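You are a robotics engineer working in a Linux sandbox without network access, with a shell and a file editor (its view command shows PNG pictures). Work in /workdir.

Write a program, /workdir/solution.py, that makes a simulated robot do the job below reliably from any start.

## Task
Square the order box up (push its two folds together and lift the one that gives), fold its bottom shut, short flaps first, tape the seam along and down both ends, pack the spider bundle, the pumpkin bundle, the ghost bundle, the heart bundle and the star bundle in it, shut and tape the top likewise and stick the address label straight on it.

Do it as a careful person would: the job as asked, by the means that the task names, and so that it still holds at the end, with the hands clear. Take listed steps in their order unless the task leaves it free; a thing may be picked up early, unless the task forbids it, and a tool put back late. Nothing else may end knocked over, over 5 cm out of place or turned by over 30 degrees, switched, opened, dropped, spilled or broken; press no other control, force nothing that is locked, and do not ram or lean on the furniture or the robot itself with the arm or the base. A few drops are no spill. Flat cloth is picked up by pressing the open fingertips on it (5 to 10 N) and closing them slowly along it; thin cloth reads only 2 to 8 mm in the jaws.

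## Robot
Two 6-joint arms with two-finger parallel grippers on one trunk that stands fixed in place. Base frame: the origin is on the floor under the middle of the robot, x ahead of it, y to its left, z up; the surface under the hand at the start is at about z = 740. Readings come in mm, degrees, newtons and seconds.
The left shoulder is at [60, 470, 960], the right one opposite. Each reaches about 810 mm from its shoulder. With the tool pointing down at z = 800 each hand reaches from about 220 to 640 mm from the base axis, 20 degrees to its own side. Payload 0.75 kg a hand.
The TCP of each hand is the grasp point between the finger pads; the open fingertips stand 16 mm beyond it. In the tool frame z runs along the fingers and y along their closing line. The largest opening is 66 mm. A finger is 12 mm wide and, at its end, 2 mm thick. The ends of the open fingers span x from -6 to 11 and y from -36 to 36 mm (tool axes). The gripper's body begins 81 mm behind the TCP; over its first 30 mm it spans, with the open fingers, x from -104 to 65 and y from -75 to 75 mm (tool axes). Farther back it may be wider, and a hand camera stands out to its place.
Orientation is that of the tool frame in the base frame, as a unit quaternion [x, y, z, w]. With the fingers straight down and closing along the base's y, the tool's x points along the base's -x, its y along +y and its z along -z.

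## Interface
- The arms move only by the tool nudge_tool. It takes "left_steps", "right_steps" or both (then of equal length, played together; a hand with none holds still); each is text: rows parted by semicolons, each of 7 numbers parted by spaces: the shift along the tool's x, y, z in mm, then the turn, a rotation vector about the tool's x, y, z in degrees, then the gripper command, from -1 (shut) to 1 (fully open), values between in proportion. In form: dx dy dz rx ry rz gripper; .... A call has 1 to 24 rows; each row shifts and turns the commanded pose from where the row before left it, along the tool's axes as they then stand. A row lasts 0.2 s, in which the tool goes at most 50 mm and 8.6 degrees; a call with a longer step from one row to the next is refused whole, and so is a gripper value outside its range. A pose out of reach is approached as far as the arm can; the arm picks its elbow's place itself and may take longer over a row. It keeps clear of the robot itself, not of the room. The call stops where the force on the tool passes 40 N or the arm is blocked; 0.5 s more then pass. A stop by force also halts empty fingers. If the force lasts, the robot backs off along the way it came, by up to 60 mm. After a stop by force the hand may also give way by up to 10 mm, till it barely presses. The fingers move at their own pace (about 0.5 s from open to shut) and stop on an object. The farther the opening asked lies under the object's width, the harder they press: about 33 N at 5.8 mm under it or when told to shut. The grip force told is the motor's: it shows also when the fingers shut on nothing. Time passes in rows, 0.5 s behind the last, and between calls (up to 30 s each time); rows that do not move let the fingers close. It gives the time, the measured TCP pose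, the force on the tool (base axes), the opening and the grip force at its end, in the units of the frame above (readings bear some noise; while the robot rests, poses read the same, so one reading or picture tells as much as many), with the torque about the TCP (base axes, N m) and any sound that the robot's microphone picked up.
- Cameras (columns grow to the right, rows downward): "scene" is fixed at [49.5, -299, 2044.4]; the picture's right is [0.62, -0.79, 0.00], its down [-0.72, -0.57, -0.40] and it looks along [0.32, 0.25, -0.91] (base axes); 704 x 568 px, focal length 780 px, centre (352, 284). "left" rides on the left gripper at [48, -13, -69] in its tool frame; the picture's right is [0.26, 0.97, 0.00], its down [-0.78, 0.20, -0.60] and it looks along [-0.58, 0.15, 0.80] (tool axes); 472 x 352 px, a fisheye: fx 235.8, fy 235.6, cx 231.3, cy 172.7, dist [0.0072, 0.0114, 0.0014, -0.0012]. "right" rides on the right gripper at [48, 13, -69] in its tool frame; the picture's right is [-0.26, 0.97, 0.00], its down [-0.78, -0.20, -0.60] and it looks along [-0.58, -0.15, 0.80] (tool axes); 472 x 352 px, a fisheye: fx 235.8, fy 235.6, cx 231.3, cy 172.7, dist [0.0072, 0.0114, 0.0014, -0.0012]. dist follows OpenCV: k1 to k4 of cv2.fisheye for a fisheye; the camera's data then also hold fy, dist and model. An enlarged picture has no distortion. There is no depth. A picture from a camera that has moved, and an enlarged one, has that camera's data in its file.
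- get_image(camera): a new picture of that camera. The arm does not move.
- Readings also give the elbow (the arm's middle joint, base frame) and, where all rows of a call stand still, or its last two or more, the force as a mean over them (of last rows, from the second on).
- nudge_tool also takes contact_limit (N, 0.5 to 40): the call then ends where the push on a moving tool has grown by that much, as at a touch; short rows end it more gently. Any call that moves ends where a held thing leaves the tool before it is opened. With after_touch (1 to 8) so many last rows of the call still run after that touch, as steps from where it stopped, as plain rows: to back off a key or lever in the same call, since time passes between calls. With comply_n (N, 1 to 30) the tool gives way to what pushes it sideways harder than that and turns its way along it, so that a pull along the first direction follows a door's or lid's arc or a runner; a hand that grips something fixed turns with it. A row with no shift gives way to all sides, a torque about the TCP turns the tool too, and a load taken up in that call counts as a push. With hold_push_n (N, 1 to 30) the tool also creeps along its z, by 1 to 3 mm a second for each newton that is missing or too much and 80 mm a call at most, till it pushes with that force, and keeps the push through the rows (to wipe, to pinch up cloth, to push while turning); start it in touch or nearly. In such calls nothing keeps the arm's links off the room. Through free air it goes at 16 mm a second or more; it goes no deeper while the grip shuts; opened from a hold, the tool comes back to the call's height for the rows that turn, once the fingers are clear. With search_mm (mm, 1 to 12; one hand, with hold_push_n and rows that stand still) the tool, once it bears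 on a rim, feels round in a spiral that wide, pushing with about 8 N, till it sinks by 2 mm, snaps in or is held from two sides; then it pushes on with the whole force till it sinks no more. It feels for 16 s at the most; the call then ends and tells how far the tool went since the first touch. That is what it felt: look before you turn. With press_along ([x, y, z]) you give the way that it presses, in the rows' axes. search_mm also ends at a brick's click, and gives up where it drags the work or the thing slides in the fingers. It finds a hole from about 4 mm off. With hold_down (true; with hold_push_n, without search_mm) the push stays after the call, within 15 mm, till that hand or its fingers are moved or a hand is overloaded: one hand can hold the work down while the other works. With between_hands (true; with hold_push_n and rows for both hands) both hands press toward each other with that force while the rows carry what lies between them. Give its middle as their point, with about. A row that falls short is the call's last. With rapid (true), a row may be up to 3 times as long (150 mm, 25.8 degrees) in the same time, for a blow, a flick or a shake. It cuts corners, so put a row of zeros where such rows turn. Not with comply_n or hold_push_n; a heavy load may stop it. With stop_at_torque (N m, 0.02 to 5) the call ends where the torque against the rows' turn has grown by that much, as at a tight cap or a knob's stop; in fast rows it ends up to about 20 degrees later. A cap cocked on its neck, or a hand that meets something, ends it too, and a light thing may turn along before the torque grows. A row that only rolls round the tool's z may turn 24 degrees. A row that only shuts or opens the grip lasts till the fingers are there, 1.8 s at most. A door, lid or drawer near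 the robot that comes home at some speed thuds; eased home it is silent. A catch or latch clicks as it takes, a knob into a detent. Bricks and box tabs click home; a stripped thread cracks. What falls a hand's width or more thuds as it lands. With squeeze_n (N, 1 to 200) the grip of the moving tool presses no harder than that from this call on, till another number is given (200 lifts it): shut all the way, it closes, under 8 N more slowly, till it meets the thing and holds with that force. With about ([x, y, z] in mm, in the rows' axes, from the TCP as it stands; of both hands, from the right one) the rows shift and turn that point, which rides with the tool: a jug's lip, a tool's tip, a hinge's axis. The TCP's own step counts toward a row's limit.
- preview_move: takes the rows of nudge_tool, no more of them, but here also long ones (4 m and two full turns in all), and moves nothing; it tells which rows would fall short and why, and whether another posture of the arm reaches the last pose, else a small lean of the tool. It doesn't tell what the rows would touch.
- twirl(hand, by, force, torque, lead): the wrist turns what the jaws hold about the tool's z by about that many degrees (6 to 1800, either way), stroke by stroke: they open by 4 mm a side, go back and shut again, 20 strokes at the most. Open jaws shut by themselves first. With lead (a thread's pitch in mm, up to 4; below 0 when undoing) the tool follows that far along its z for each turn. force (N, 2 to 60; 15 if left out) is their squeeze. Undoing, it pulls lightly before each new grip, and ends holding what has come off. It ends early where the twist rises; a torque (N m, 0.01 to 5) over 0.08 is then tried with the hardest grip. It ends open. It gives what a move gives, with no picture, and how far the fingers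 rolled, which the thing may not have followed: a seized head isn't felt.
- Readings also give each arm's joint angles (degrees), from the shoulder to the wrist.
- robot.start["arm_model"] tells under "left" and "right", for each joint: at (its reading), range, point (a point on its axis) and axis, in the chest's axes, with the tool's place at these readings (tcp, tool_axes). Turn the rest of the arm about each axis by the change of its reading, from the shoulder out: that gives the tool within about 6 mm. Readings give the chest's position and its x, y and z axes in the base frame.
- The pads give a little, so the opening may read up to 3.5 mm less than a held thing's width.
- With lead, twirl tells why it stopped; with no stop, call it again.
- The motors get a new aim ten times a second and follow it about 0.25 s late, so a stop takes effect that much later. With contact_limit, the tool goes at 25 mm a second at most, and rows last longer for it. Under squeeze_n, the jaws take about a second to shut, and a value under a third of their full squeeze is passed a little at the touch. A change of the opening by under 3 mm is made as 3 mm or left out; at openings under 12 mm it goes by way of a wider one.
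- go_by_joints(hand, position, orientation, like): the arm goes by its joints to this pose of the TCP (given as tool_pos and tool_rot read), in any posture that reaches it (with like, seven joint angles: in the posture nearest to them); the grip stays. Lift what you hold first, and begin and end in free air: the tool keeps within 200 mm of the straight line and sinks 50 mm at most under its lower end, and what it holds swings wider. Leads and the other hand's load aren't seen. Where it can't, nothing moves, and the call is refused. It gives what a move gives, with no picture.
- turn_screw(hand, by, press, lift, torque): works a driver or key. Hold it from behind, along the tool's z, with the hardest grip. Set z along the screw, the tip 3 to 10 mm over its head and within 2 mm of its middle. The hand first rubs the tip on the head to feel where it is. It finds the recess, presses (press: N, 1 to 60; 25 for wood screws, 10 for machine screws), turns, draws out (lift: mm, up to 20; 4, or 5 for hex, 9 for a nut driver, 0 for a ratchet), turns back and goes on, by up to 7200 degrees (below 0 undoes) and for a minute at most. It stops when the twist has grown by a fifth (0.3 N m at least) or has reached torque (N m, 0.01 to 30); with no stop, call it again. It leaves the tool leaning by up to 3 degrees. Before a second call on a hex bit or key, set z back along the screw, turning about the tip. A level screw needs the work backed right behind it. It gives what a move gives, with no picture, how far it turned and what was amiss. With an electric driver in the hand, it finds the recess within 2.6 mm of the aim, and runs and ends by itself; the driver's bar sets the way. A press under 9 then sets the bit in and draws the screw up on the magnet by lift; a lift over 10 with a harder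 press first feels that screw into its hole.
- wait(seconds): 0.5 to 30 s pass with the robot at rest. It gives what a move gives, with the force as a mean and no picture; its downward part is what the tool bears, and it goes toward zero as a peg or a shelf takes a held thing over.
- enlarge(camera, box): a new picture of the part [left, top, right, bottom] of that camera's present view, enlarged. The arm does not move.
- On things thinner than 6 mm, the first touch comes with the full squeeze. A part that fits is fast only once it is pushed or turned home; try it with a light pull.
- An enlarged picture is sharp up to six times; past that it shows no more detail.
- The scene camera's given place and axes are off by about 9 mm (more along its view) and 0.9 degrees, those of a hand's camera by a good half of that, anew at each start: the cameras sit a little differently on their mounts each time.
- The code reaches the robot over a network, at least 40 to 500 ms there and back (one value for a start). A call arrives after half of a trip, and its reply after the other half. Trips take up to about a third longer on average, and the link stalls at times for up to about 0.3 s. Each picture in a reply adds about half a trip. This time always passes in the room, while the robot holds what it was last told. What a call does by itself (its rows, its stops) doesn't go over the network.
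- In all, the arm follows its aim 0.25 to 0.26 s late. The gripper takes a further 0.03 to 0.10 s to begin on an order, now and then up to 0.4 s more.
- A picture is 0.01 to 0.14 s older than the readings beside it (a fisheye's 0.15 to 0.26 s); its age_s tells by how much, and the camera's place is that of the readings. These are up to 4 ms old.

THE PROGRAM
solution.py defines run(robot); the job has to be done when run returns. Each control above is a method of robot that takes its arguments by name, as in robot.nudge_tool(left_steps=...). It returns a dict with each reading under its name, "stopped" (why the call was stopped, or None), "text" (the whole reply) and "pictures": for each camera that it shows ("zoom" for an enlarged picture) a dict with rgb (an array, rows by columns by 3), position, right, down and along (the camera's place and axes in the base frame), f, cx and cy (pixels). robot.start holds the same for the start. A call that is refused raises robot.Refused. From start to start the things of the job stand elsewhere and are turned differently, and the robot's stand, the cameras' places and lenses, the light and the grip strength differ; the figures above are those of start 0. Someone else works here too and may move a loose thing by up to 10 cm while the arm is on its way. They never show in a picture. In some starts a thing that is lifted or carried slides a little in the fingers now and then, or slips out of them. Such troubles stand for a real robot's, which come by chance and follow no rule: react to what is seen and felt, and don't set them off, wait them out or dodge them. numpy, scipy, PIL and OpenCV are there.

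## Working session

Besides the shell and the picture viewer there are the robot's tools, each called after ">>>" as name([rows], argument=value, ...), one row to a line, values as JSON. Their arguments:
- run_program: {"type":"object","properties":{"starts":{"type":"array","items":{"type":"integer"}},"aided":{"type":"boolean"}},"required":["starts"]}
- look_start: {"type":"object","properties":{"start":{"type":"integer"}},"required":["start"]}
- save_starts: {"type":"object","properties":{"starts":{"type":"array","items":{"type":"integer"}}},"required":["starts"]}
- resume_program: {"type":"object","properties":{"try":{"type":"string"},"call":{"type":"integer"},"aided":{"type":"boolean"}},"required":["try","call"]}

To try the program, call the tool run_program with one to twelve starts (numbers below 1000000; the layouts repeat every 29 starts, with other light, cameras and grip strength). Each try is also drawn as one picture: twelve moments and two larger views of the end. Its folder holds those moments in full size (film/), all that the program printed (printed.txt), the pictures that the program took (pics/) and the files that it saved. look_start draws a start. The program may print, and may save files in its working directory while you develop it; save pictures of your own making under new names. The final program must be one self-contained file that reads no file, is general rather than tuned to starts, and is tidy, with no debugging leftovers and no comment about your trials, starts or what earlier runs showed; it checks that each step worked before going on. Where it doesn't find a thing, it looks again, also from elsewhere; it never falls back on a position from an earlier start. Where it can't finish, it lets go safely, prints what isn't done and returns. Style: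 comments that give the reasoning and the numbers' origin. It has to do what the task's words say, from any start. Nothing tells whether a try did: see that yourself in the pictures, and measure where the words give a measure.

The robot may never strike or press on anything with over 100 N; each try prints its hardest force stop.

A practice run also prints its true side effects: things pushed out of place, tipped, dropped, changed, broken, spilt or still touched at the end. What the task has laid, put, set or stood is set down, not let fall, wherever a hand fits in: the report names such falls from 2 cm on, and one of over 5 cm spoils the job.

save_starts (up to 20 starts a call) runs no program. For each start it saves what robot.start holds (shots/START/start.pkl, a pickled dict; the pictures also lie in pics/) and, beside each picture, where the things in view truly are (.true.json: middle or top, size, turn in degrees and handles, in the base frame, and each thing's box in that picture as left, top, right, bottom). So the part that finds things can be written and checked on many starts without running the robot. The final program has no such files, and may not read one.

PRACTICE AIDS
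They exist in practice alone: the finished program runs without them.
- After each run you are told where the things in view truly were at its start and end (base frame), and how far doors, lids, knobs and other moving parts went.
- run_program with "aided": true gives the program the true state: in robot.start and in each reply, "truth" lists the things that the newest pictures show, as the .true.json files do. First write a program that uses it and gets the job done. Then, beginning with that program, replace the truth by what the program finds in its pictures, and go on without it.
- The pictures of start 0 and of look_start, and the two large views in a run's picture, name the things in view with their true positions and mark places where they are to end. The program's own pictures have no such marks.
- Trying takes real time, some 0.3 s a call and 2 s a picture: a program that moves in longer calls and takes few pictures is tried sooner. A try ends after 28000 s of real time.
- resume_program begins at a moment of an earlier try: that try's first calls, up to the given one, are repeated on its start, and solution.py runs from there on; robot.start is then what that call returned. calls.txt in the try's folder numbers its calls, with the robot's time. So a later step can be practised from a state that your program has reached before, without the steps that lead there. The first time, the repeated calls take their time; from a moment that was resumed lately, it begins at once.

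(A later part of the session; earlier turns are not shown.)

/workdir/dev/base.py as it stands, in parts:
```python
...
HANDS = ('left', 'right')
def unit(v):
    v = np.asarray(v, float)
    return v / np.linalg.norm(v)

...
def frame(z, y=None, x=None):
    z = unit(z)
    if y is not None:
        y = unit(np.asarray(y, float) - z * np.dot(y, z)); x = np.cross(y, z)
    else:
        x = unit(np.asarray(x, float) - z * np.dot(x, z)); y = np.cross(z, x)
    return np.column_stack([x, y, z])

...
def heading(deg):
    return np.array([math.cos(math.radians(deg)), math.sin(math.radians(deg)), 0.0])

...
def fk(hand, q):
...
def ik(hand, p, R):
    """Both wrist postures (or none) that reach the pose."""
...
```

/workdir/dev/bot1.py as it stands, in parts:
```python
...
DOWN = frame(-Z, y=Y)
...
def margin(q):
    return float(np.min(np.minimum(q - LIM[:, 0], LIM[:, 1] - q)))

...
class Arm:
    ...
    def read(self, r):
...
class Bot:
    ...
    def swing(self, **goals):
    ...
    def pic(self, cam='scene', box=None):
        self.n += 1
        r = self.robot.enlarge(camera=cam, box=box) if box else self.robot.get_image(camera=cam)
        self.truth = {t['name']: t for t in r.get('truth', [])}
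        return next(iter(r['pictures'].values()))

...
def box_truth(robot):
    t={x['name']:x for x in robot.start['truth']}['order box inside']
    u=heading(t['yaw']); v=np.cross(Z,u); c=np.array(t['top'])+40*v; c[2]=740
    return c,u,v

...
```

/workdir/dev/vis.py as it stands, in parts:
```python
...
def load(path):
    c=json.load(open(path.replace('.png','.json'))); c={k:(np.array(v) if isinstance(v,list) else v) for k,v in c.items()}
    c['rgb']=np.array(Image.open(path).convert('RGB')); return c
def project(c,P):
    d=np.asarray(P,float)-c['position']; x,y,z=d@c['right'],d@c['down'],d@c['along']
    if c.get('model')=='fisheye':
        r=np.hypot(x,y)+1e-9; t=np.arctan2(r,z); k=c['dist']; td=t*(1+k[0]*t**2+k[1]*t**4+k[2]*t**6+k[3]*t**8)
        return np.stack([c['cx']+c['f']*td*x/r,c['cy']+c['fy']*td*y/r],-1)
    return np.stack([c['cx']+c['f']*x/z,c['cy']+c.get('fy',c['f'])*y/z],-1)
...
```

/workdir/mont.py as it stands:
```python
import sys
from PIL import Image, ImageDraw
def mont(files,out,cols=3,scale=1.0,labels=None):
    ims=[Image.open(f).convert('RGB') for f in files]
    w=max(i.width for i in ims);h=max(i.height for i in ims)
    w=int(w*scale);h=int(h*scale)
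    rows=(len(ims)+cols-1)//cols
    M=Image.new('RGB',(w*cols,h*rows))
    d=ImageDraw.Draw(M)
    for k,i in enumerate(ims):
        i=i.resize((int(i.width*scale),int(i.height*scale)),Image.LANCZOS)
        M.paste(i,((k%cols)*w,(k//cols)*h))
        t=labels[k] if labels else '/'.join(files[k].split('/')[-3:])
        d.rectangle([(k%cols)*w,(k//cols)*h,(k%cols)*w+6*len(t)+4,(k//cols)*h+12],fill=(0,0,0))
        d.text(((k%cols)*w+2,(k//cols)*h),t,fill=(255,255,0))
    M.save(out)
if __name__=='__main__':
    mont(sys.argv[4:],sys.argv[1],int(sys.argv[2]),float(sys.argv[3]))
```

```bash
cd /workdir; cat runs/038_start2/printed.txt | cut -c1-200 | head -14; python3 mont.py v/a.png 3 0.8 $(ls runs/038_start2/pics/*left.png | tail -5) $(ls runs/038_start2/pics/*zoom.png | tail -1)
```

```text
    box c [371.  -99.  860.5] yaw -49.6 w [   0.    0. -100.] res 2.5 bb=90 b=91 fb=90 lb=90 l=89 rb=90 r=89
207 aim 50 0 12 (0, -5) 8 roller 63 -0 12 box [-0.3 -2.7  0.4] yaw -49.4 F [ 1.8 -3.8  5.5] w 21.8
STATE 207
   !! heard: rip
209 aim 20 0 12 (0, -5) 8 roller 30 -5 12 box [ 0.  -3.   0.2] yaw -49.7 F [ 2.4 -3.2  4.6] w 21.6
   !! heard: rip
211 aim -10 0 12 (0, -5) 8 roller -0 -2 12 box [ 0.  -3.   0.2] yaw -49.7 F [ 2.4 -2.4  4.6] w 21.6
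   !! heard: rip
213 aim -40 0 12 (0, -5) 8 roller -28 -2 12 box [ 0.  -3.   0.2] yaw -49.7 F [ 2.8 -3.6  4.9] w 21.6
   !! heard: rip
215 aim -70 0 12 (0, -5) 8 roller -57 -3 12 box [ 0.  -3.   0.2] yaw -49.7 F [ 2.7 -1.9  5.8] w 21.6
   !! heard: rip
217 aim -100 0 12 (0, -5) 8 roller -86 -1 12 box [ 0.  -3.   0.2] yaw -49.7 F [ 4.1 -3.8  5.4] w 21.6
STATE 218
```

View /workdir/v/a.png

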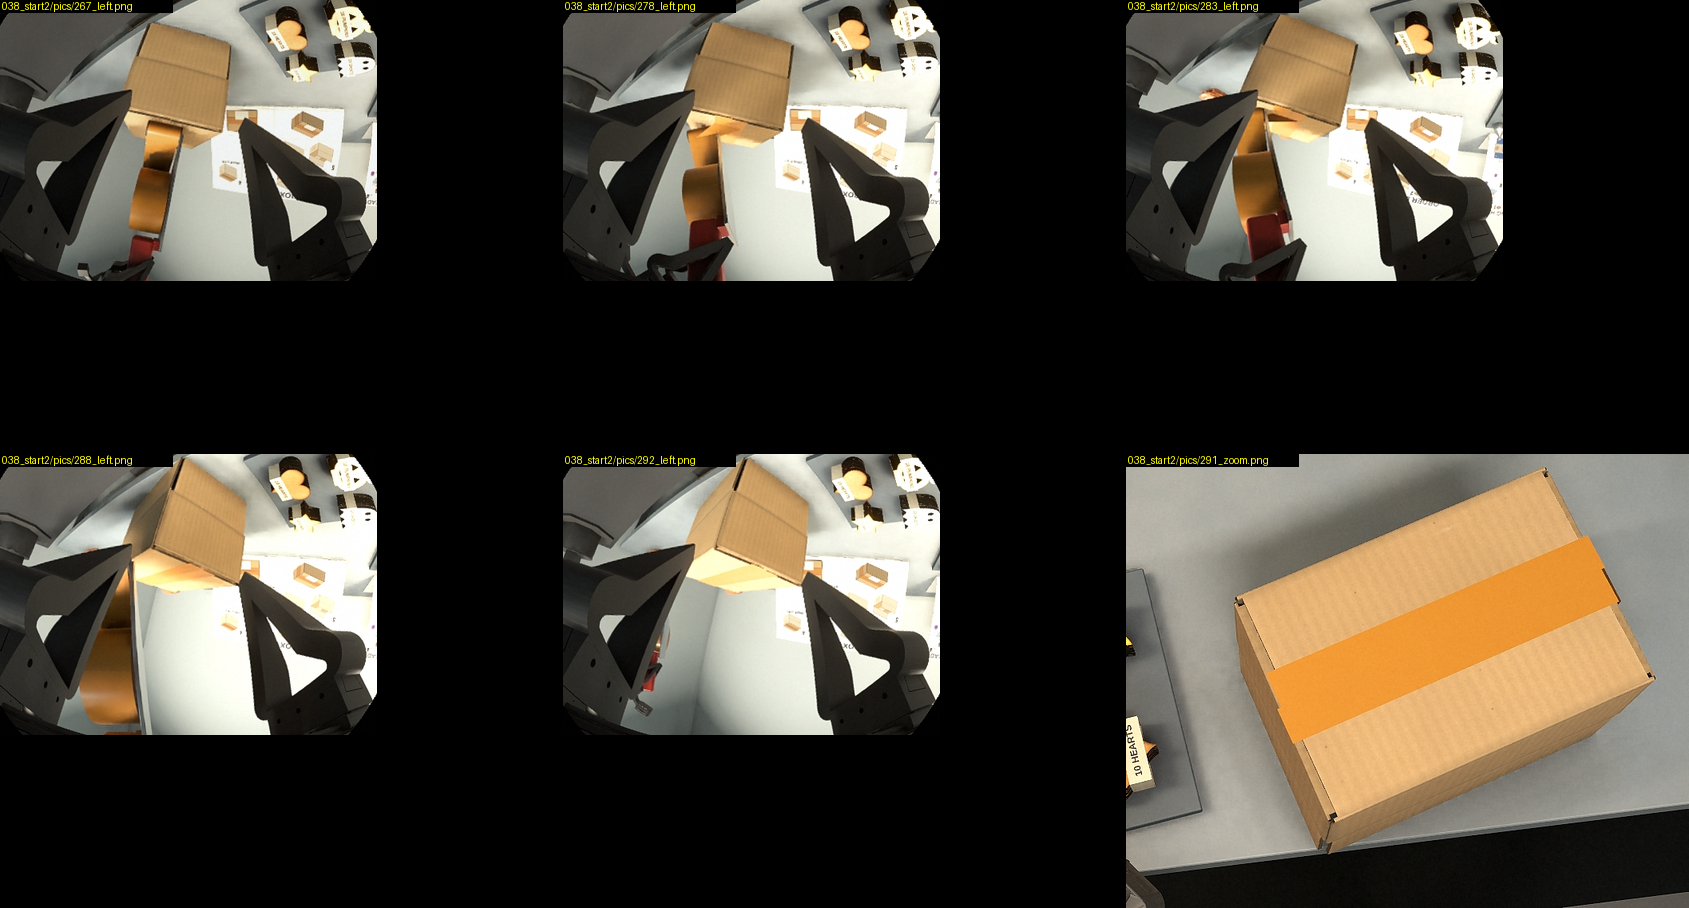

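```bash
cd /workdir
cat dev/vis.py; python3 - <<'E'
import json
d=json.load(open('/workdir/shots/2/pics/000_left.true.json')); print(d.keys())
for t in d['things']: print(t)
print(open('/workdir/shots/2/pics/000_left.json').read())
E
ls runs/038_start2/pics | tail -5
```

```text
import json, numpy as np, cv2
from PIL import Image
def load(path):
    c=json.load(open(path.replace('.png','.json'))); c={k:(np.array(v) if isinstance(v,list) else v) for k,v in c.items()}
    c['rgb']=np.array(Image.open(path).convert('RGB')); return c
def project(c,P):
    d=np.asarray(P,float)-c['position']; x,y,z=d@c['right'],d@c['down'],d@c['along']
    if c.get('model')=='fisheye':
        r=np.hypot(x,y)+1e-9; t=np.arctan2(r,z); k=c['dist']; td=t*(1+k[0]*t**2+k[1]*t**4+k[2]*t**6+k[3]*t**8)
        return np.stack([c['cx']+c['f']*td*x/r,c['cy']+c['fy']*td*y/r],-1)
    return np.stack([c['cx']+c['f']*x/z,c['cy']+c.get('fy',c['f'])*y/z],-1)
def rect(c,o,a,b,w,h,s=3,grid=10):
    i,j=np.meshgrid(np.arange(int(w*s))/s,np.arange(int(h*s))/s)
    P=np.asarray(o,float)+i[...,None]*np.asarray(a)+j[...,None]*np.asarray(b)
    uv=project(c,P).astype(np.float32)
    im=cv2.remap(c['rgb'],uv[...,0],uv[...,1],cv2.INTER_CUBIC)
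    im=(255*(im/255.)**0.7).astype(np.uint8)
    if grid:
        for x in range(0,w,grid):
            for y in range(0,h,grid): cv2.circle(im,(int(x*s),int(y*s)),2 if x%50==0 and y%50==0 else 0,(0,255,255),-1)
    return im
dict_keys(['time_s', 'things'])
{'name': 'order box', 'centre': [449.0, -92.0, 742.0], 'size': [220.0, 91.0, 4.0], 'yaw': -102.0, 'tilt': 0, 'foot_top_z': [740.0, 743.0], 'box': [29, 19, 121, 118]}
{'name': 'spider bundle', 'centre': [346.0, 327.0, 769.0], 'size': [80.0, 55.0, 30.0], 'yaw': 8.0, 'tilt': 0, 'foot_top_z': [753.0, 784.0], 'box': [275, 37, 325, 95]}
{'name': 'order box inside', 'top': [410.0, -84.0, 818.0], 'size': [208.0, 138.0], 'yaw': -102.0}
{'name': 'pumpkin bundle', 'centre': [311.0, 230.0, 769.0], 'size': [55.0, 62.0, 30.0], 'yaw': 8.0, 'tilt': 0, 'foot_top_z': [753.0, 784.0], 'box': [223, 4, 269, 44]}
{'name': 'ghost bundle', 'centre': [404.0, 242.0, 769.0], 'size': [55.0, 65.0, 30.0], 'yaw': 8.0, 'tilt': 0, 'foot_top_z': [753.0, 784.0], 'box': [213, 62, 257, 102]}
{'name': 'heart bundle', 'centre': [323.0, 136.0, 769.0], 'size': [61.0, 55.0, 30.0], 'yaw': 8.0, 'tilt': 0, 'foot_top_z': [753.0, 784.0], 'box': [158, -4, 204, 40]}
{'name': 'star bundle', 'centre': [417.0, 148.0, 769.0], 'size': [58.0, 55.0, 30.0], 'yaw': 8.0, 'tilt': 0, 'foot_top_z': [753.0, 784.0], 'box': [155, 56, 195, 97]}
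{'name': 'address label', 'centre': [649.0, -312.0, 815.0], 'size': [62.0, 100.0, 0.0], 'yaw': -86.0, 'tilt': 0, 'foot_top_z': [814.0, 816.0], 'box': [-31, 129, -14, 150]}
{'name': 'order picking board', 'centre': [358.0, 233.0, 747.0], 'size': [190.0, 280.0, 14.0], 'yaw': 8.0, 'tilt': 0, 'foot_top_z': [740.0, 753.0], 'box': [139, -15, 349, 122]}
{'name': 'order box front bottom flap', 'centre': [367.0, -75.0, 742.0], 'handles': [[345.0, -34.0, 742.0]], 'moves': 'turns', 'axis': [0.2, 0.98, 0.0], 'pivot': [404.0, -83.0, 742.0], 'now': 0.0, 'shut_open': [90.0, 0.0], 'box': [2, -41, 141, 89]}
{'name': 'order box left bottom flap', 'centre': [377.0, -42.0, 748.0], 'handles': [[343.0, -59.0, 749.0]], 'moves': 'turns', 'axis': [-0.2, -0.98, 0.03], 'pivot': [415.0, -49.0, 748.0], 'now': 0.0, 'shut_open': [90.0, 0.0], 'box': [32, -19, 133, 82]}
{'name': 'order box back bottom flap', 'centre': [336.0, -222.0, 751.0], 'handles': [[300.0, -251.0, 751.0]], 'moves': 'turns', 'axis': [-0.2, -0.98, 0.0], 'pivot': [374.0, -230.0, 751.0], 'now': 0.0, 'shut_open': [90.0, 0.0], 'box': [-32, -51, 78, 72]}
{'name': 'order box left wall', 'centre': [456.0, -58.0, 748.0], 'moves': 'turns', 'axis': [-0.98, 0.2, 0.0], 'pivot': [441.0, -131.0, 749.0], 'now': 2.0, 'shut_open': [90.0, 0.0], 'box': [30, 23, 119, 117]}
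{'name': 'dust cap', 'centre': [535.0, 360.0, 760.0], 'size': [14.0, 14.0, 13.0], 'yaw': -90.0, 'tilt': 0, 'foot_top_z': [753.0, 766.0], 'box': [269, 156, 277, 166]}
{'name': 'order box back wall', 'centre': [418.0, -239.0, 751.0], 'moves': 'turns', 'axis': [-0.98, 0.2, 0.0], 'pivot': [396.0, -347.0, 749.0], 'now': 178.0, 'shut_open': [90.0, 0.0], 'box': [-39, -18, 69, 109]}
{'name': 'spacer ring', 'centre': [535.0, 430.0, 764.0], 'size': [20.0, 20.0, 5.0], 'yaw': -90.0, 'tilt': 0, 'foot_top_z': [761.0, 766.0]}
{"position": [309.3, 205.2, 1130.1], "right": [-0.2543, 0.9671, 0.0088], "down": [0.7799, 0.1997, 0.5932], "along": [0.5719, 0.1577, -0.805], "f": 235.8, "cx": 231.3, "cy": 172.7, "fy": 235.6, "dist": [0.0072, 0.0114, 0.0014, -0.0012], "model": "fisheye", "age_s": 0.227}
290_scene.png
291_zoom.json
291_zoom.png
292_left.json
292_left.png
```

```bash
cd /workdir; cat > dev/truecam.py <<'E'
import sys,json,numpy as np
sys.path.insert(0,'/workdir/dev')
from vis import *
from scipy.optimize import least_squares
from scipy.spatial.transform import Rotation as Rot
np.set_printoptions(precision=1,suppress=True,linewidth=200)
S=np.array([[i,j,k] for i in(-1,1) for j in(-1,1) for k in(-1,1)])*0.5
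def corners(t):
    R=Rot.from_euler('z',t['yaw'],degrees=True).as_matrix(); c=np.array(t['centre'],float); s=np.array(t['size'],float)
    return c+(S*s)@R.T
def moved(c,x):
    R=Rot.from_rotvec(np.radians(x[3:6])).as_matrix(); d=dict(c); d['position']=c['position']+x[:3]
    for k in('right','down','along'): d[k]=R@c[k]
    return d
def fit(c,things):
    ts=[t for t in things if 'box' in t and 'size' in t and 'centre' in t and t.get('tilt')==0 and 'order box' not in t['name'] and 'gun' not in t['name']]
    if len(ts)<3: return None
    def res(x):
        d=moved(c,x); r=[]
        for t in ts:
            p=project(d,corners(t)); r+=list(np.r_[p.min(0),p.max(0)]-t['box'])
        return np.r_[r,x[:3]/30,x[3:]/20]
    s=least_squares(res,np.zeros(6),loss='soft_l1',f_scale=1)
    return s.x,s.fun[:-6],ts
if __name__=='__main__':
  for n in range(0,29,2):
    for cam in('scene','left','right'):
        f=f'/workdir/shots/{n}/pics/000_{cam}.png'; c=load(f); r=fit(c,json.load(open(f.replace('.png','.true.json')))['things'])
        if r: print(n,cam,len(r[2]),r[0],'rms %.2f'%np.sqrt(np.mean(r[1]**2)))
E
python3 dev/truecam.py
```

```text
0 scene 8 [-19.   -0.5  -8.7  -0.1  -1.3  -0.1] rms 4.44
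0 left 8 [12.1 16.2 -4.2 -0.2 -0.2 -0.3] rms 3.15
0 right 8 [-16.5  17.4 -24.8   1.6  -4.6  -6. ] rms 9.53
2 scene 7 [ 34.  -12.9  37.2   0.7   2.3   0.4] rms 2.98
2 left 8 [-7.5 -3.   0.8  0.4 -2.2  2.7] rms 4.81
2 right 9 [-30.9  13.6 -23.   -0.1  -2.9   0.5] rms 7.22
4 scene 6 [ 188.7 -120.2  111.9    5.4    8.9    0.5] rms 9.83
4 left 6 [ 8.9 21.  27.5  0.6  5.2  1.6] rms 2.72
4 right 7 [-39.3  59.3 -34.7  -4.   -5.4  -6.6] rms 8.17
6 scene 7 [ 27.1 -35.4  25.4   1.1   2.5  -0.2] rms 1.62
6 left 9 [-11.5   2.7 -13.6  -1.6  -3.5   2.3] rms 3.64
6 right 8 [-26.   24.9 -45.8  -3.6 -11.3  -2.9] rms 9.25
8 scene 7 [ -1.4 -28.  -14.7   1.5  -1.4   0.3] rms 2.75
8 left 6 [15.7 -6.5 10.3  3.2  1.2  0.6] rms 2.44
8 right 7 [-41.2  46.7 -46.   -4.7  -8.7  -5.9] rms 6.22
10 scene 7 [18.  -8.6 28.7  0.4  1.3  0.7] rms 5.56
10 left 6 [-2.5 -2.8 17.  -2.7  4.2  3.9] rms 3.46
10 right 7 [-87.2  73.6 -56.   -4.1 -10.7  -8.3] rms 7.97
12 scene 7 [-23.4 -17.   15.   -0.1  -1.7   0.5] rms 3.53
12 left 6 [-8.1  1.5 -9.6 -2.  -2.6  0.7] rms 4.16
12 right 6 [-57.2  70.  -71.6  -4.4 -14.4  -7.1] rms 9.51
14 scene 9 [26.5  3.8  9.4 -0.3  1.8  0.4] rms 2.26
14 left 8 [ 5.9  7.  18.9 -5.6  2.5  0.7] rms 2.72
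14 right 4 [ 3.1 14.5 -8.2 -2.  -0.1 -1.1] rms 5.14
16 scene 6 [211.1 -96.3 131.4   4.9  10.4   1.1] rms 3.92
16 left 5 [133.9  17.4  77.    1.4  23.4  -0.2] rms 6.62
16 right 3 [ 22.4 -31.6   0.7   2.7   3.9   3. ] rms 10.84
18 scene 6 [ 48.3 -51.2  29.9   2.8   1.8   0.2] rms 5.61
18 left 7 [ 36.6 -32.8  27.3  -0.    5.5  10.9] rms 3.97
18 right 7 [-51.8  75.  -49.5  -2.9  -7.4  -9.7] rms 9.84
20 scene 8 [ 11.2 -20.    4.1   0.2  -0.2   0.3] rms 3.02
20 left 10 [ -0.1 -11.7  -7.4   2.6   0.1  -2.4] rms 4.56
20 right 11 [-45.   19.7 -44.5   0.   -7.4  -0.2] rms 10.38
22 scene 7 [ 37.2 -25.3  26.7   2.4   2.4   0.5] rms 3.16
22 left 8 [-46.4   4.4 -33.1  -2.4 -10.   -0.7] rms 9.37
22 right 7 [-66.8  72.4 -86.9  -1.3 -19.4 -11.1] rms 13.53
24 scene 7 [ 28.4 -11.8  13.1   0.5   1.8  -0.2] rms 1.33
24 left 7 [ 8.6 -9.6 -1.8  0.3  2.1  0.8] rms 3.23
24 right 8 [-46.3  57.4 -49.3  -0.5 -11.7  -7.6] rms 8.87
26 scene 7 [17.  -8.9  6.8  0.3  1.3  0.1] rms 2.94
26 left 7 [ -6.8  -5.7 -20.6   1.1  -2.9   2.8] rms 5.72
26 right 6 [-78.4  53.6 -37.2  -2.2 -12.3  -3.6] rms 7.22
28 scene 7 [ 12.4 -46.3  16.    2.3   0.9  -0.3] rms 2.03
28 left 8 [ -2.5 -14.7 -10.7   3.6  -0.1  -0.5] rms 4.34
28 right 9 [-26.2   1.2 -12.6  -0.5  -2.7   1.7] rms 9.52
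```

```bash
cd /workdir; cat > dev/c1.py <<'E'
def main(robot):
    import pickle
    b=Bot(robot); c,u,v=box_truth(robot); mid=c+75*u
    rng=np.random.default_rng(1); data=[]
    park={'left':([330,420,1100],DOWN,1),'right':([330,-420,1100],DOWN,1)}
    b.swing(**park)
    def shot(cam,box=None):
        p=b.pic(cam,box); data.append(dict(cam=cam,pic=p,truth=b.truth,arm={h:dict(p=a.p,R=a.R,q=a.q,w=a.width) for h,a in b.arm.items()}))
    shot('scene')
    for h in HANDS:
        s=1 if h=='left' else -1; poses=[]
        while len(poses)<16:
            p=mid+[rng.uniform(-220,60),s*rng.uniform(-80,300),rng.uniform(170,330)]
            z=unit([rng.uniform(-0.7,0.9),-s*rng.uniform(-0.5,1.2),-1]); R=frame(z,x=heading(rng.uniform(0,360)))
            cam=p+R@[48,-13*s,-69]; al=R@[-0.58,0.15*s,0.8]
            if al@unit(mid-cam)<math.cos(math.radians(17)): continue
            q=ik(h,p,R)
            if not q or margin(q[0])<8 or q[0][4]<18: continue
            if fk(h,q[0])[3][2]<960: continue
            poses.append((q[0],p,R))
        poses.sort(key=lambda t:t[0][5])
        for q,p,R in poses:
            ok=all(fk(h,b.arm[h].aim_q+(q-b.arm[h].aim_q)*t)[0][2]>880 for t in np.linspace(0,1,10))
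            if not ok: continue
            b.swing(**{h:(p,R,1)}); shot(h)
        b.swing(**{h:park[h]})
    pickle.dump(data,open('data.pkl','wb'))
E
cat dev/base.py dev/bot1.py dev/c1.py > solution.py; python3 - <<'E'
import json
print(sorted({t['foot_top_z'][0] for n in range(29) for t in json.load(open(f'/workdir/shots/{n}/pics/000_scene.true.json'))['things'] if t['name']=='order box'}))
E
python3 mont.py v/a.png 6 0.36 $(for i in 1 3 4 5 6 7 8 9 10 11 12 13 15 17 19 21 23 27; do echo shots/$i/pics/000_scene.png; done)
```

```text
[740.0]
```

>>> run_program(starts=[2,5,12], aided=true)

```text
start 2: the program ran to its end; ended at 149 s after 71 calls; force stops 0; side effects: none; picture: runs/039_start2/film.png
truly, at the start (base frame, mm): order box middle [449.0, -92.0, 742.0], turned -102.0 degrees; spider bundle middle [346.0, 327.0, 769.0], turned 8.0 degrees; order box inside top [410.0, -84.0, 818.0], turned -102.0 degrees; pumpkin bundle middle [311.0, 230.0, 769.0], turned 8.0 degrees; ghost bundle middle [404.0, 242.0, 769.0], turned 8.0 degrees; heart bundle middle [323.0, 136.0, 769.0], turned 8.0 degrees; star bundle middle [417.0, 148.0, 769.0], turned 8.0 degrees; address label middle [649.0, -312.0, 815.0], turned -86.0 degrees; order picking board middle [358.0, 233.0, 747.0], turned 8.0 degrees; order box front bottom flap middle [367.0, -75.0, 742.0], turned to 0.0 degrees (shut 90.0, open 0.0); order box left bottom flap middle [377.0, -42.0, 748.0], turned to 0.0 degrees (shut 90.0, open 0.0); order box back bottom flap middle [336.0, -222.0, 751.0], turned to 0.0 degrees (shut 90.0, open 0.0); order box left wall middle [456.0, -58.0, 748.0], turned to 2.0 degrees (shut 90.0, open 0.0); dust cap middle [535.0, 360.0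, 760.0], turned -90.0 degrees; order box back wall middle [418.0, -239.0, 751.0], turned to 178.0 degrees (shut 90.0, open 0.0); spacer ring middle [535.0, 430.0, 764.0], turned -90.0 degrees
truly, at the end (base frame, mm): spider bundle middle [346.0, 327.0, 769.0], turned 8.0 degrees; order box inside top [410.0, -84.0, 818.0], turned -102.0 degrees; pumpkin bundle middle [311.0, 230.0, 769.0], turned 8.0 degrees; ghost bundle middle [404.0, 242.0, 769.0], turned 8.0 degrees; heart bundle middle [323.0, 136.0, 769.0], turned 8.0 degrees; star bundle middle [417.0, 148.0, 769.0], turned 8.0 degrees; address label middle [649.0, -312.0, 815.0], turned -86.0 degrees; red tape gun middle [438.0, -473.0, 769.0], turned 10.0 degrees; order box back bottom flap middle [336.0, -222.0, 751.0], turned to 0.0 degrees (shut 90.0, open 0.0); order box back wall middle [418.0, -239.0, 751.0], turned to 178.0 degrees (shut 90.0, open 0.0); spacer ring middle [535.0, 430.0, 764.0], turned -90.0 degrees; order picking board middle [358.0, 233.0, 747.0], turned 8.0 degrees; dust cap middle [535.0, 360.0, 760.0], turned -90.0 degrees; order box back top flap middle [500.0, -256.0, 751.0], turned to 0.0 degrees (shut 90.0, open 0.0); seal ring middle [600.0, 430.0, 763.0], turned -90.0 degrees; focus lens middle [600.0, 360.0, 763.0], turned -90.0 degrees
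truly, parts that move: order box front bottom flap turns from 90 (shut) to 0 (open) degrees: 0 at the start, 0 to 0 on the way, 0 at the end; order box left bottom flap turns from 90 (shut) to 0 (open) degrees: 0 at the start, 0 to 0 on the way, 0 at the end; order box back bottom flap turns from 90 (shut) to 0 (open) degrees: 0 at the start, 0 to 0 on the way, 0 at the end; order box left wall turns from 90 (shut) to 0 (open) degrees: 2 at the start, 2 to 2 on the way, 2 at the end; order box back wall turns from 90 (shut) to 0 (open) degrees: 178 at the start, 178 to 178 on the way, 178 at the end; order box back top flap turns from 90 (shut) to 0 (open) degrees: 0 at the start, 0 to 0 on the way, 0 at the end; order box left top flap turns from 90 (shut) to 0 (open) degrees: 0 at the start, 0 to 0 on the way, 0 at the end; order box front top flap turns from 90 (shut) to 0 (open) degrees: 0 at the start, 0 to 0 on the way, 0 at the end

start 5: the program ran to its end; ended at 142 s after 71 calls; force stops 0; side effects: none; picture: runs/039_start5/film.png
truly, at the start (base frame, mm): order box middle [394.0, -56.0, 742.0], turned -117.0 degrees; spider bundle middle [489.0, 201.0, 769.0], turned -92.0 degrees; order box inside top [359.0, -38.0, 818.0], turned -117.0 degrees; pumpkin bundle middle [399.0, 251.0, 769.0], turned -92.0 degrees; ghost bundle middle [396.0, 157.0, 769.0], turned -92.0 degrees; heart bundle middle [304.0, 254.0, 769.0], turned -92.0 degrees; star bundle middle [301.0, 160.0, 769.0], turned -92.0 degrees; address label middle [570.0, -317.0, 815.0], turned -56.0 degrees; order picking board middle [394.0, 204.0, 747.0], turned -92.0 degrees; order box back wall middle [326.0, -190.0, 751.0], turned to 178.0 degrees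 (shut 90.0, open 0.0); order box back bottom flap middle [251.0, -152.0, 751.0], turned to 0.0 degrees (shut 90.0, open 0.0); order box back top flap middle [401.0, -228.0, 751.0], turned to 0.0 degrees (shut 90.0, open 0.0); order box left wall middle [410.0, -25.0, 748.0], turned to 2.0 degrees (shut 90.0, open 0.0); order box front bottom flap middle [319.0, -18.0, 742.0], turned to 0.0 degrees (shut 90.0, open 0.0); dust cap middle [485.0, 360.0, 760.0], turned -90.0 degrees; order box left bottom flap middle [339.0, 11.0, 748.0], turned to 0.0 degrees (shut 90.0, open 0.0)
truly, at the end (base frame, mm): spider bundle middle [489.0, 201.0, 769.0], turned -92.0 degrees; order box inside top [359.0, -38.0, 818.0], turned -117.0 degrees; pumpkin bundle middle [399.0, 251.0, 769.0], turned -92.0 degrees; ghost bundle middle [396.0, 157.0, 769.0], turned -92.0 degrees; heart bundle middle [304.0, 254.0, 769.0], turned -92.0 degrees; star bundle middle [301.0, 160.0, 769.0], turned -92.0 degrees; address label middle [570.0, -317.0, 815.0], turned -56.0 degrees; red tape gun middle [420.0, -495.0, 769.0], turned 6.0 degrees; spacer ring middle [485.0, 430.0, 764.0], turned -90.0 degrees; dust cap middle [485.0, 360.0, 760.0], turned -90.0 degrees; order box back top flap middle [401.0, -228.0, 751.0], turned to 0.0 degrees (shut 90.0, open 0.0); order box right wall middle [310.0, -221.0, 744.0], turned to 2.0 degrees (shut 90.0, open 0.0); seal ring middle [550.0, 430.0, 763.0], turned -90.0 degrees; focus lens middle [550.0, 360.0, 763.0], turned -90.0 degrees; order box back wall middle [326.0, -190.0, 751.0], turned to 178.0 degrees (shut 90.0, open 0.0); lens parts board middle [550.0, 395.0, 751.0], turned -90.0 degrees
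truly, parts that move: order box back wall turns from 90 (shut) to 0 (open) degrees: 178 at the start, 178 to 178 on the way, 178 at the end; order box back bottom flap turns from 90 (shut) to 0 (open) degrees: 0 at the start, 0 to 0 on the way, 0 at the end; order box back top flap turns from 90 (shut) to 0 (open) degrees: 0 at the start, 0 to 0 on the way, 0 at the end; order box left wall turns from 90 (shut) to 0 (open) degrees: 2 at the start, 2 to 2 on the way, 2 at the end; order box front bottom flap turns from 90 (shut) to 0 (open) degrees: 0 at the start, 0 to 0 on the way, 0 at the end; order box left bottom flap turns from 90 (shut) to 0 (open) degrees: 0 at the start, 0 to 0 on the way, 0 at the end; order box left top flap turns from 90 (shut) to 0 (open) degrees: 0 at the start, 0 to 0 on the way, 0 at the end; order box front top flap turns from 90 (shut) to 0 (open) degrees: 0 at the start, 0 to 0 on the way, 0 at the end

start 12: the program ran to its end; ended at 131 s after 71 calls; force stops 0; side effects: none; picture: runs/039_start12/film.png
truly, at the start (base frame, mm): order box middle [480.0, -113.0, 742.0], turned -96.0 degrees; spider bundle middle [350.0, 157.0, 769.0], turned 104.0 degrees; order box inside top [440.0, -109.0, 818.0], turned -96.0 degrees; pumpkin bundle middle [450.0, 133.0, 769.0], turned 104.0 degrees; ghost bundle middle [428.0, 224.0, 769.0], turned 104.0 degrees; heart bundle middle [543.0, 155.0, 769.0], turned 104.0 degrees; star bundle middle [520.0, 246.0, 769.0], turned 104.0 degrees; address label middle [610.0, -295.0, 815.0], turned -96.0 degrees; order picking board middle [442.0, 179.0, 747.0], turned 104.0 degrees; order box left bottom flap middle [404.0, -70.0, 748.0], turned to 0.0 degrees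 (shut 90.0, open 0.0); order box front bottom flap middle [396.0, -105.0, 742.0], turned to 0.0 degrees (shut 90.0, open 0.0); order box left wall middle [483.0, -78.0, 748.0], turned to 2.0 degrees (shut 90.0, open 0.0); order box back bottom flap middle [381.0, -254.0, 751.0], turned to 0.0 degrees (shut 90.0, open 0.0); order box right bottom flap middle [382.0, -289.0, 744.0], turned to -0.0 degrees (shut 90.0, open 0.0); order box back wall middle [465.0, -262.0, 751.0], turned to 178.0 degrees (shut 90.0, open 0.0); order box left top flap middle [563.0, -86.0, 748.0], turned to 0.0 degrees (shut 90.0, open 0.0)
truly, at the end (base frame, mm): spider bundle middle [350.0, 157.0, 769.0], turned 104.0 degrees; order box inside top [440.0, -109.0, 818.0], turned -96.0 degrees; pumpkin bundle middle [450.0, 133.0, 769.0], turned 104.0 degrees; ghost bundle middle [428.0, 224.0, 769.0], turned 104.0 degrees; heart bundle middle [543.0, 155.0, 769.0], turned 104.0 degrees; star bundle middle [520.0, 246.0, 769.0], turned 104.0 degrees; address label middle [610.0, -295.0, 815.0], turned -96.0 degrees; red tape gun middle [466.0, -465.0, 769.0], turned 5.0 degrees; order box right bottom flap middle [382.0, -289.0, 744.0], turned to -0.0 degrees (shut 90.0, open 0.0); order box back bottom flap middle [381.0, -254.0, 751.0], turned to 0.0 degrees (shut 90.0, open 0.0); spacer ring middle [535.0, 430.0, 764.0], turned -90.0 degrees; order box right wall middle [461.0, -297.0, 744.0], turned to 2.0 degrees (shut 90.0, open 0.0); dust cap middle [535.0, 360.0, 760.0], turned -90.0 degrees; order box back wall middle [465.0, -262.0, 751.0], turned to 178.0 degrees (shut 90.0, open 0.0); order box right top flap middle [541.0, -305.0, 744.0], turned to -0.0 degrees (shut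 90.0, open 0.0); order box back top flap middle [548.0, -270.0, 751.0], turned to 0.0 degrees (shut 90.0, open 0.0)
truly, parts that move: order box left bottom flap turns from 90 (shut) to 0 (open) degrees: 0 at the start, 0 to 0 on the way, 0 at the end; order box front bottom flap turns from 90 (shut) to 0 (open) degrees: 0 at the start, 0 to 0 on the way, 0 at the end; order box left wall turns from 90 (shut) to 0 (open) degrees: 2 at the start, 2 to 2 on the way, 2 at the end; order box back bottom flap turns from 90 (shut) to 0 (open) degrees: 0 at the start, 0 to 0 on the way, 0 at the end; order box right bottom flap turns from 90 (shut) to 0 (open) degrees: -0 at the start, -0 to -0 on the way, -0 at the end; order box back wall turns from 90 (shut) to 0 (open) degrees: 178 at the start, 178 to 178 on the way, 178 at the end; order box left top flap turns from 90 (shut) to 0 (open) degrees: 0 at the start, 0 to 0 on the way, 0 at the end; order box right wall turns from 90 (shut) to 0 (open) degrees: 2 at the start, 2 to 2 on the way, 2 at the end
```

View /workdir/v/a.png

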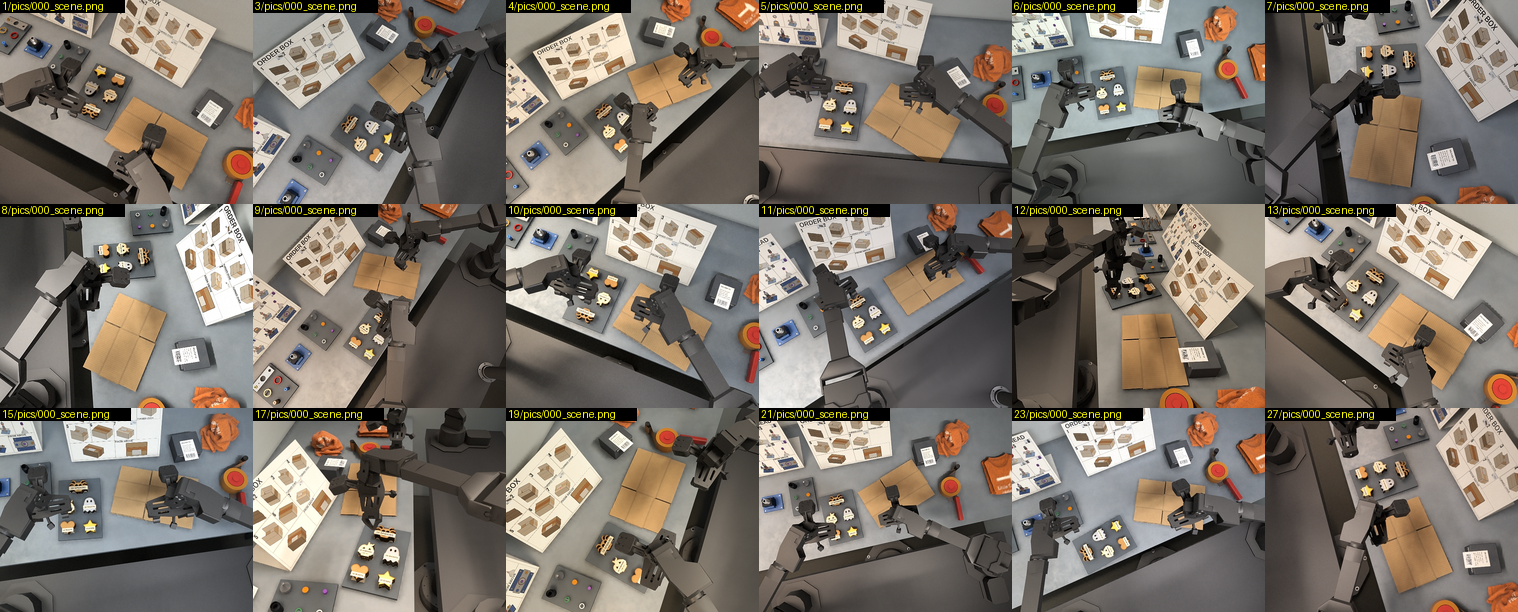

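```bash
cd /workdir
python3 - <<'E'
import pickle,numpy as np,cv2
d=pickle.load(open('/workdir/runs/039_start2/data.pkl','rb'))
print(len(d),d[1]['pic'].keys()); print({k:v for k,v in d[1]['pic'].items() if k!='rgb'})
for n,t in d[0]['truth'].items():
    if 'order box' in n: print({k:v for k,v in t.items() if k in('name','centre','pivot','now','size','top')})
ims=[x['pic']['rgb'] for x in d[1::3]][:9]
m=np.vstack([np.hstack(ims[i:i+3]) for i in (0,3,6)])
cv2.imwrite('/workdir/v/a.png',m[...,::-1])
E
ls runs/039_start2/pics | wc -l
```

```text
33 dict_keys(['position', 'right', 'down', 'along', 'f', 'cx', 'cy', 'fy', 'dist', 'model', 'age_s', 'rgb'])
{'position': array([ 501. ,   73.6, 1110.8]), 'right': array([-0.2695, -0.9086,  0.3191]), 'down': array([-0.9442,  0.3145,  0.098 ]), 'along': array([-0.1893, -0.2749, -0.9427]), 'f': 235.8, 'cx': 231.3, 'cy': 172.7, 'fy': 235.6, 'dist': array([ 0.0072,  0.0114,  0.0014, -0.0012]), 'model': 'fisheye', 'age_s': 0.234}
{'name': 'order box', 'centre': [449.0, -92.0, 742.0], 'size': [220.0, 91.0, 4.0]}
{'name': 'order box inside', 'top': [410.0, -84.0, 818.0], 'size': [208.0, 138.0]}
{'name': 'order box back bottom flap', 'centre': [336.0, -222.0, 751.0], 'pivot': [374.0, -230.0, 751.0], 'now': 0.0}
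{'name': 'order box back wall', 'centre': [418.0, -239.0, 751.0], 'pivot': [396.0, -347.0, 749.0], 'now': 178.0}
{'name': 'order box back top flap', 'centre': [500.0, -256.0, 751.0], 'pivot': [463.0, -248.0, 751.0], 'now': 0.0}
72
```

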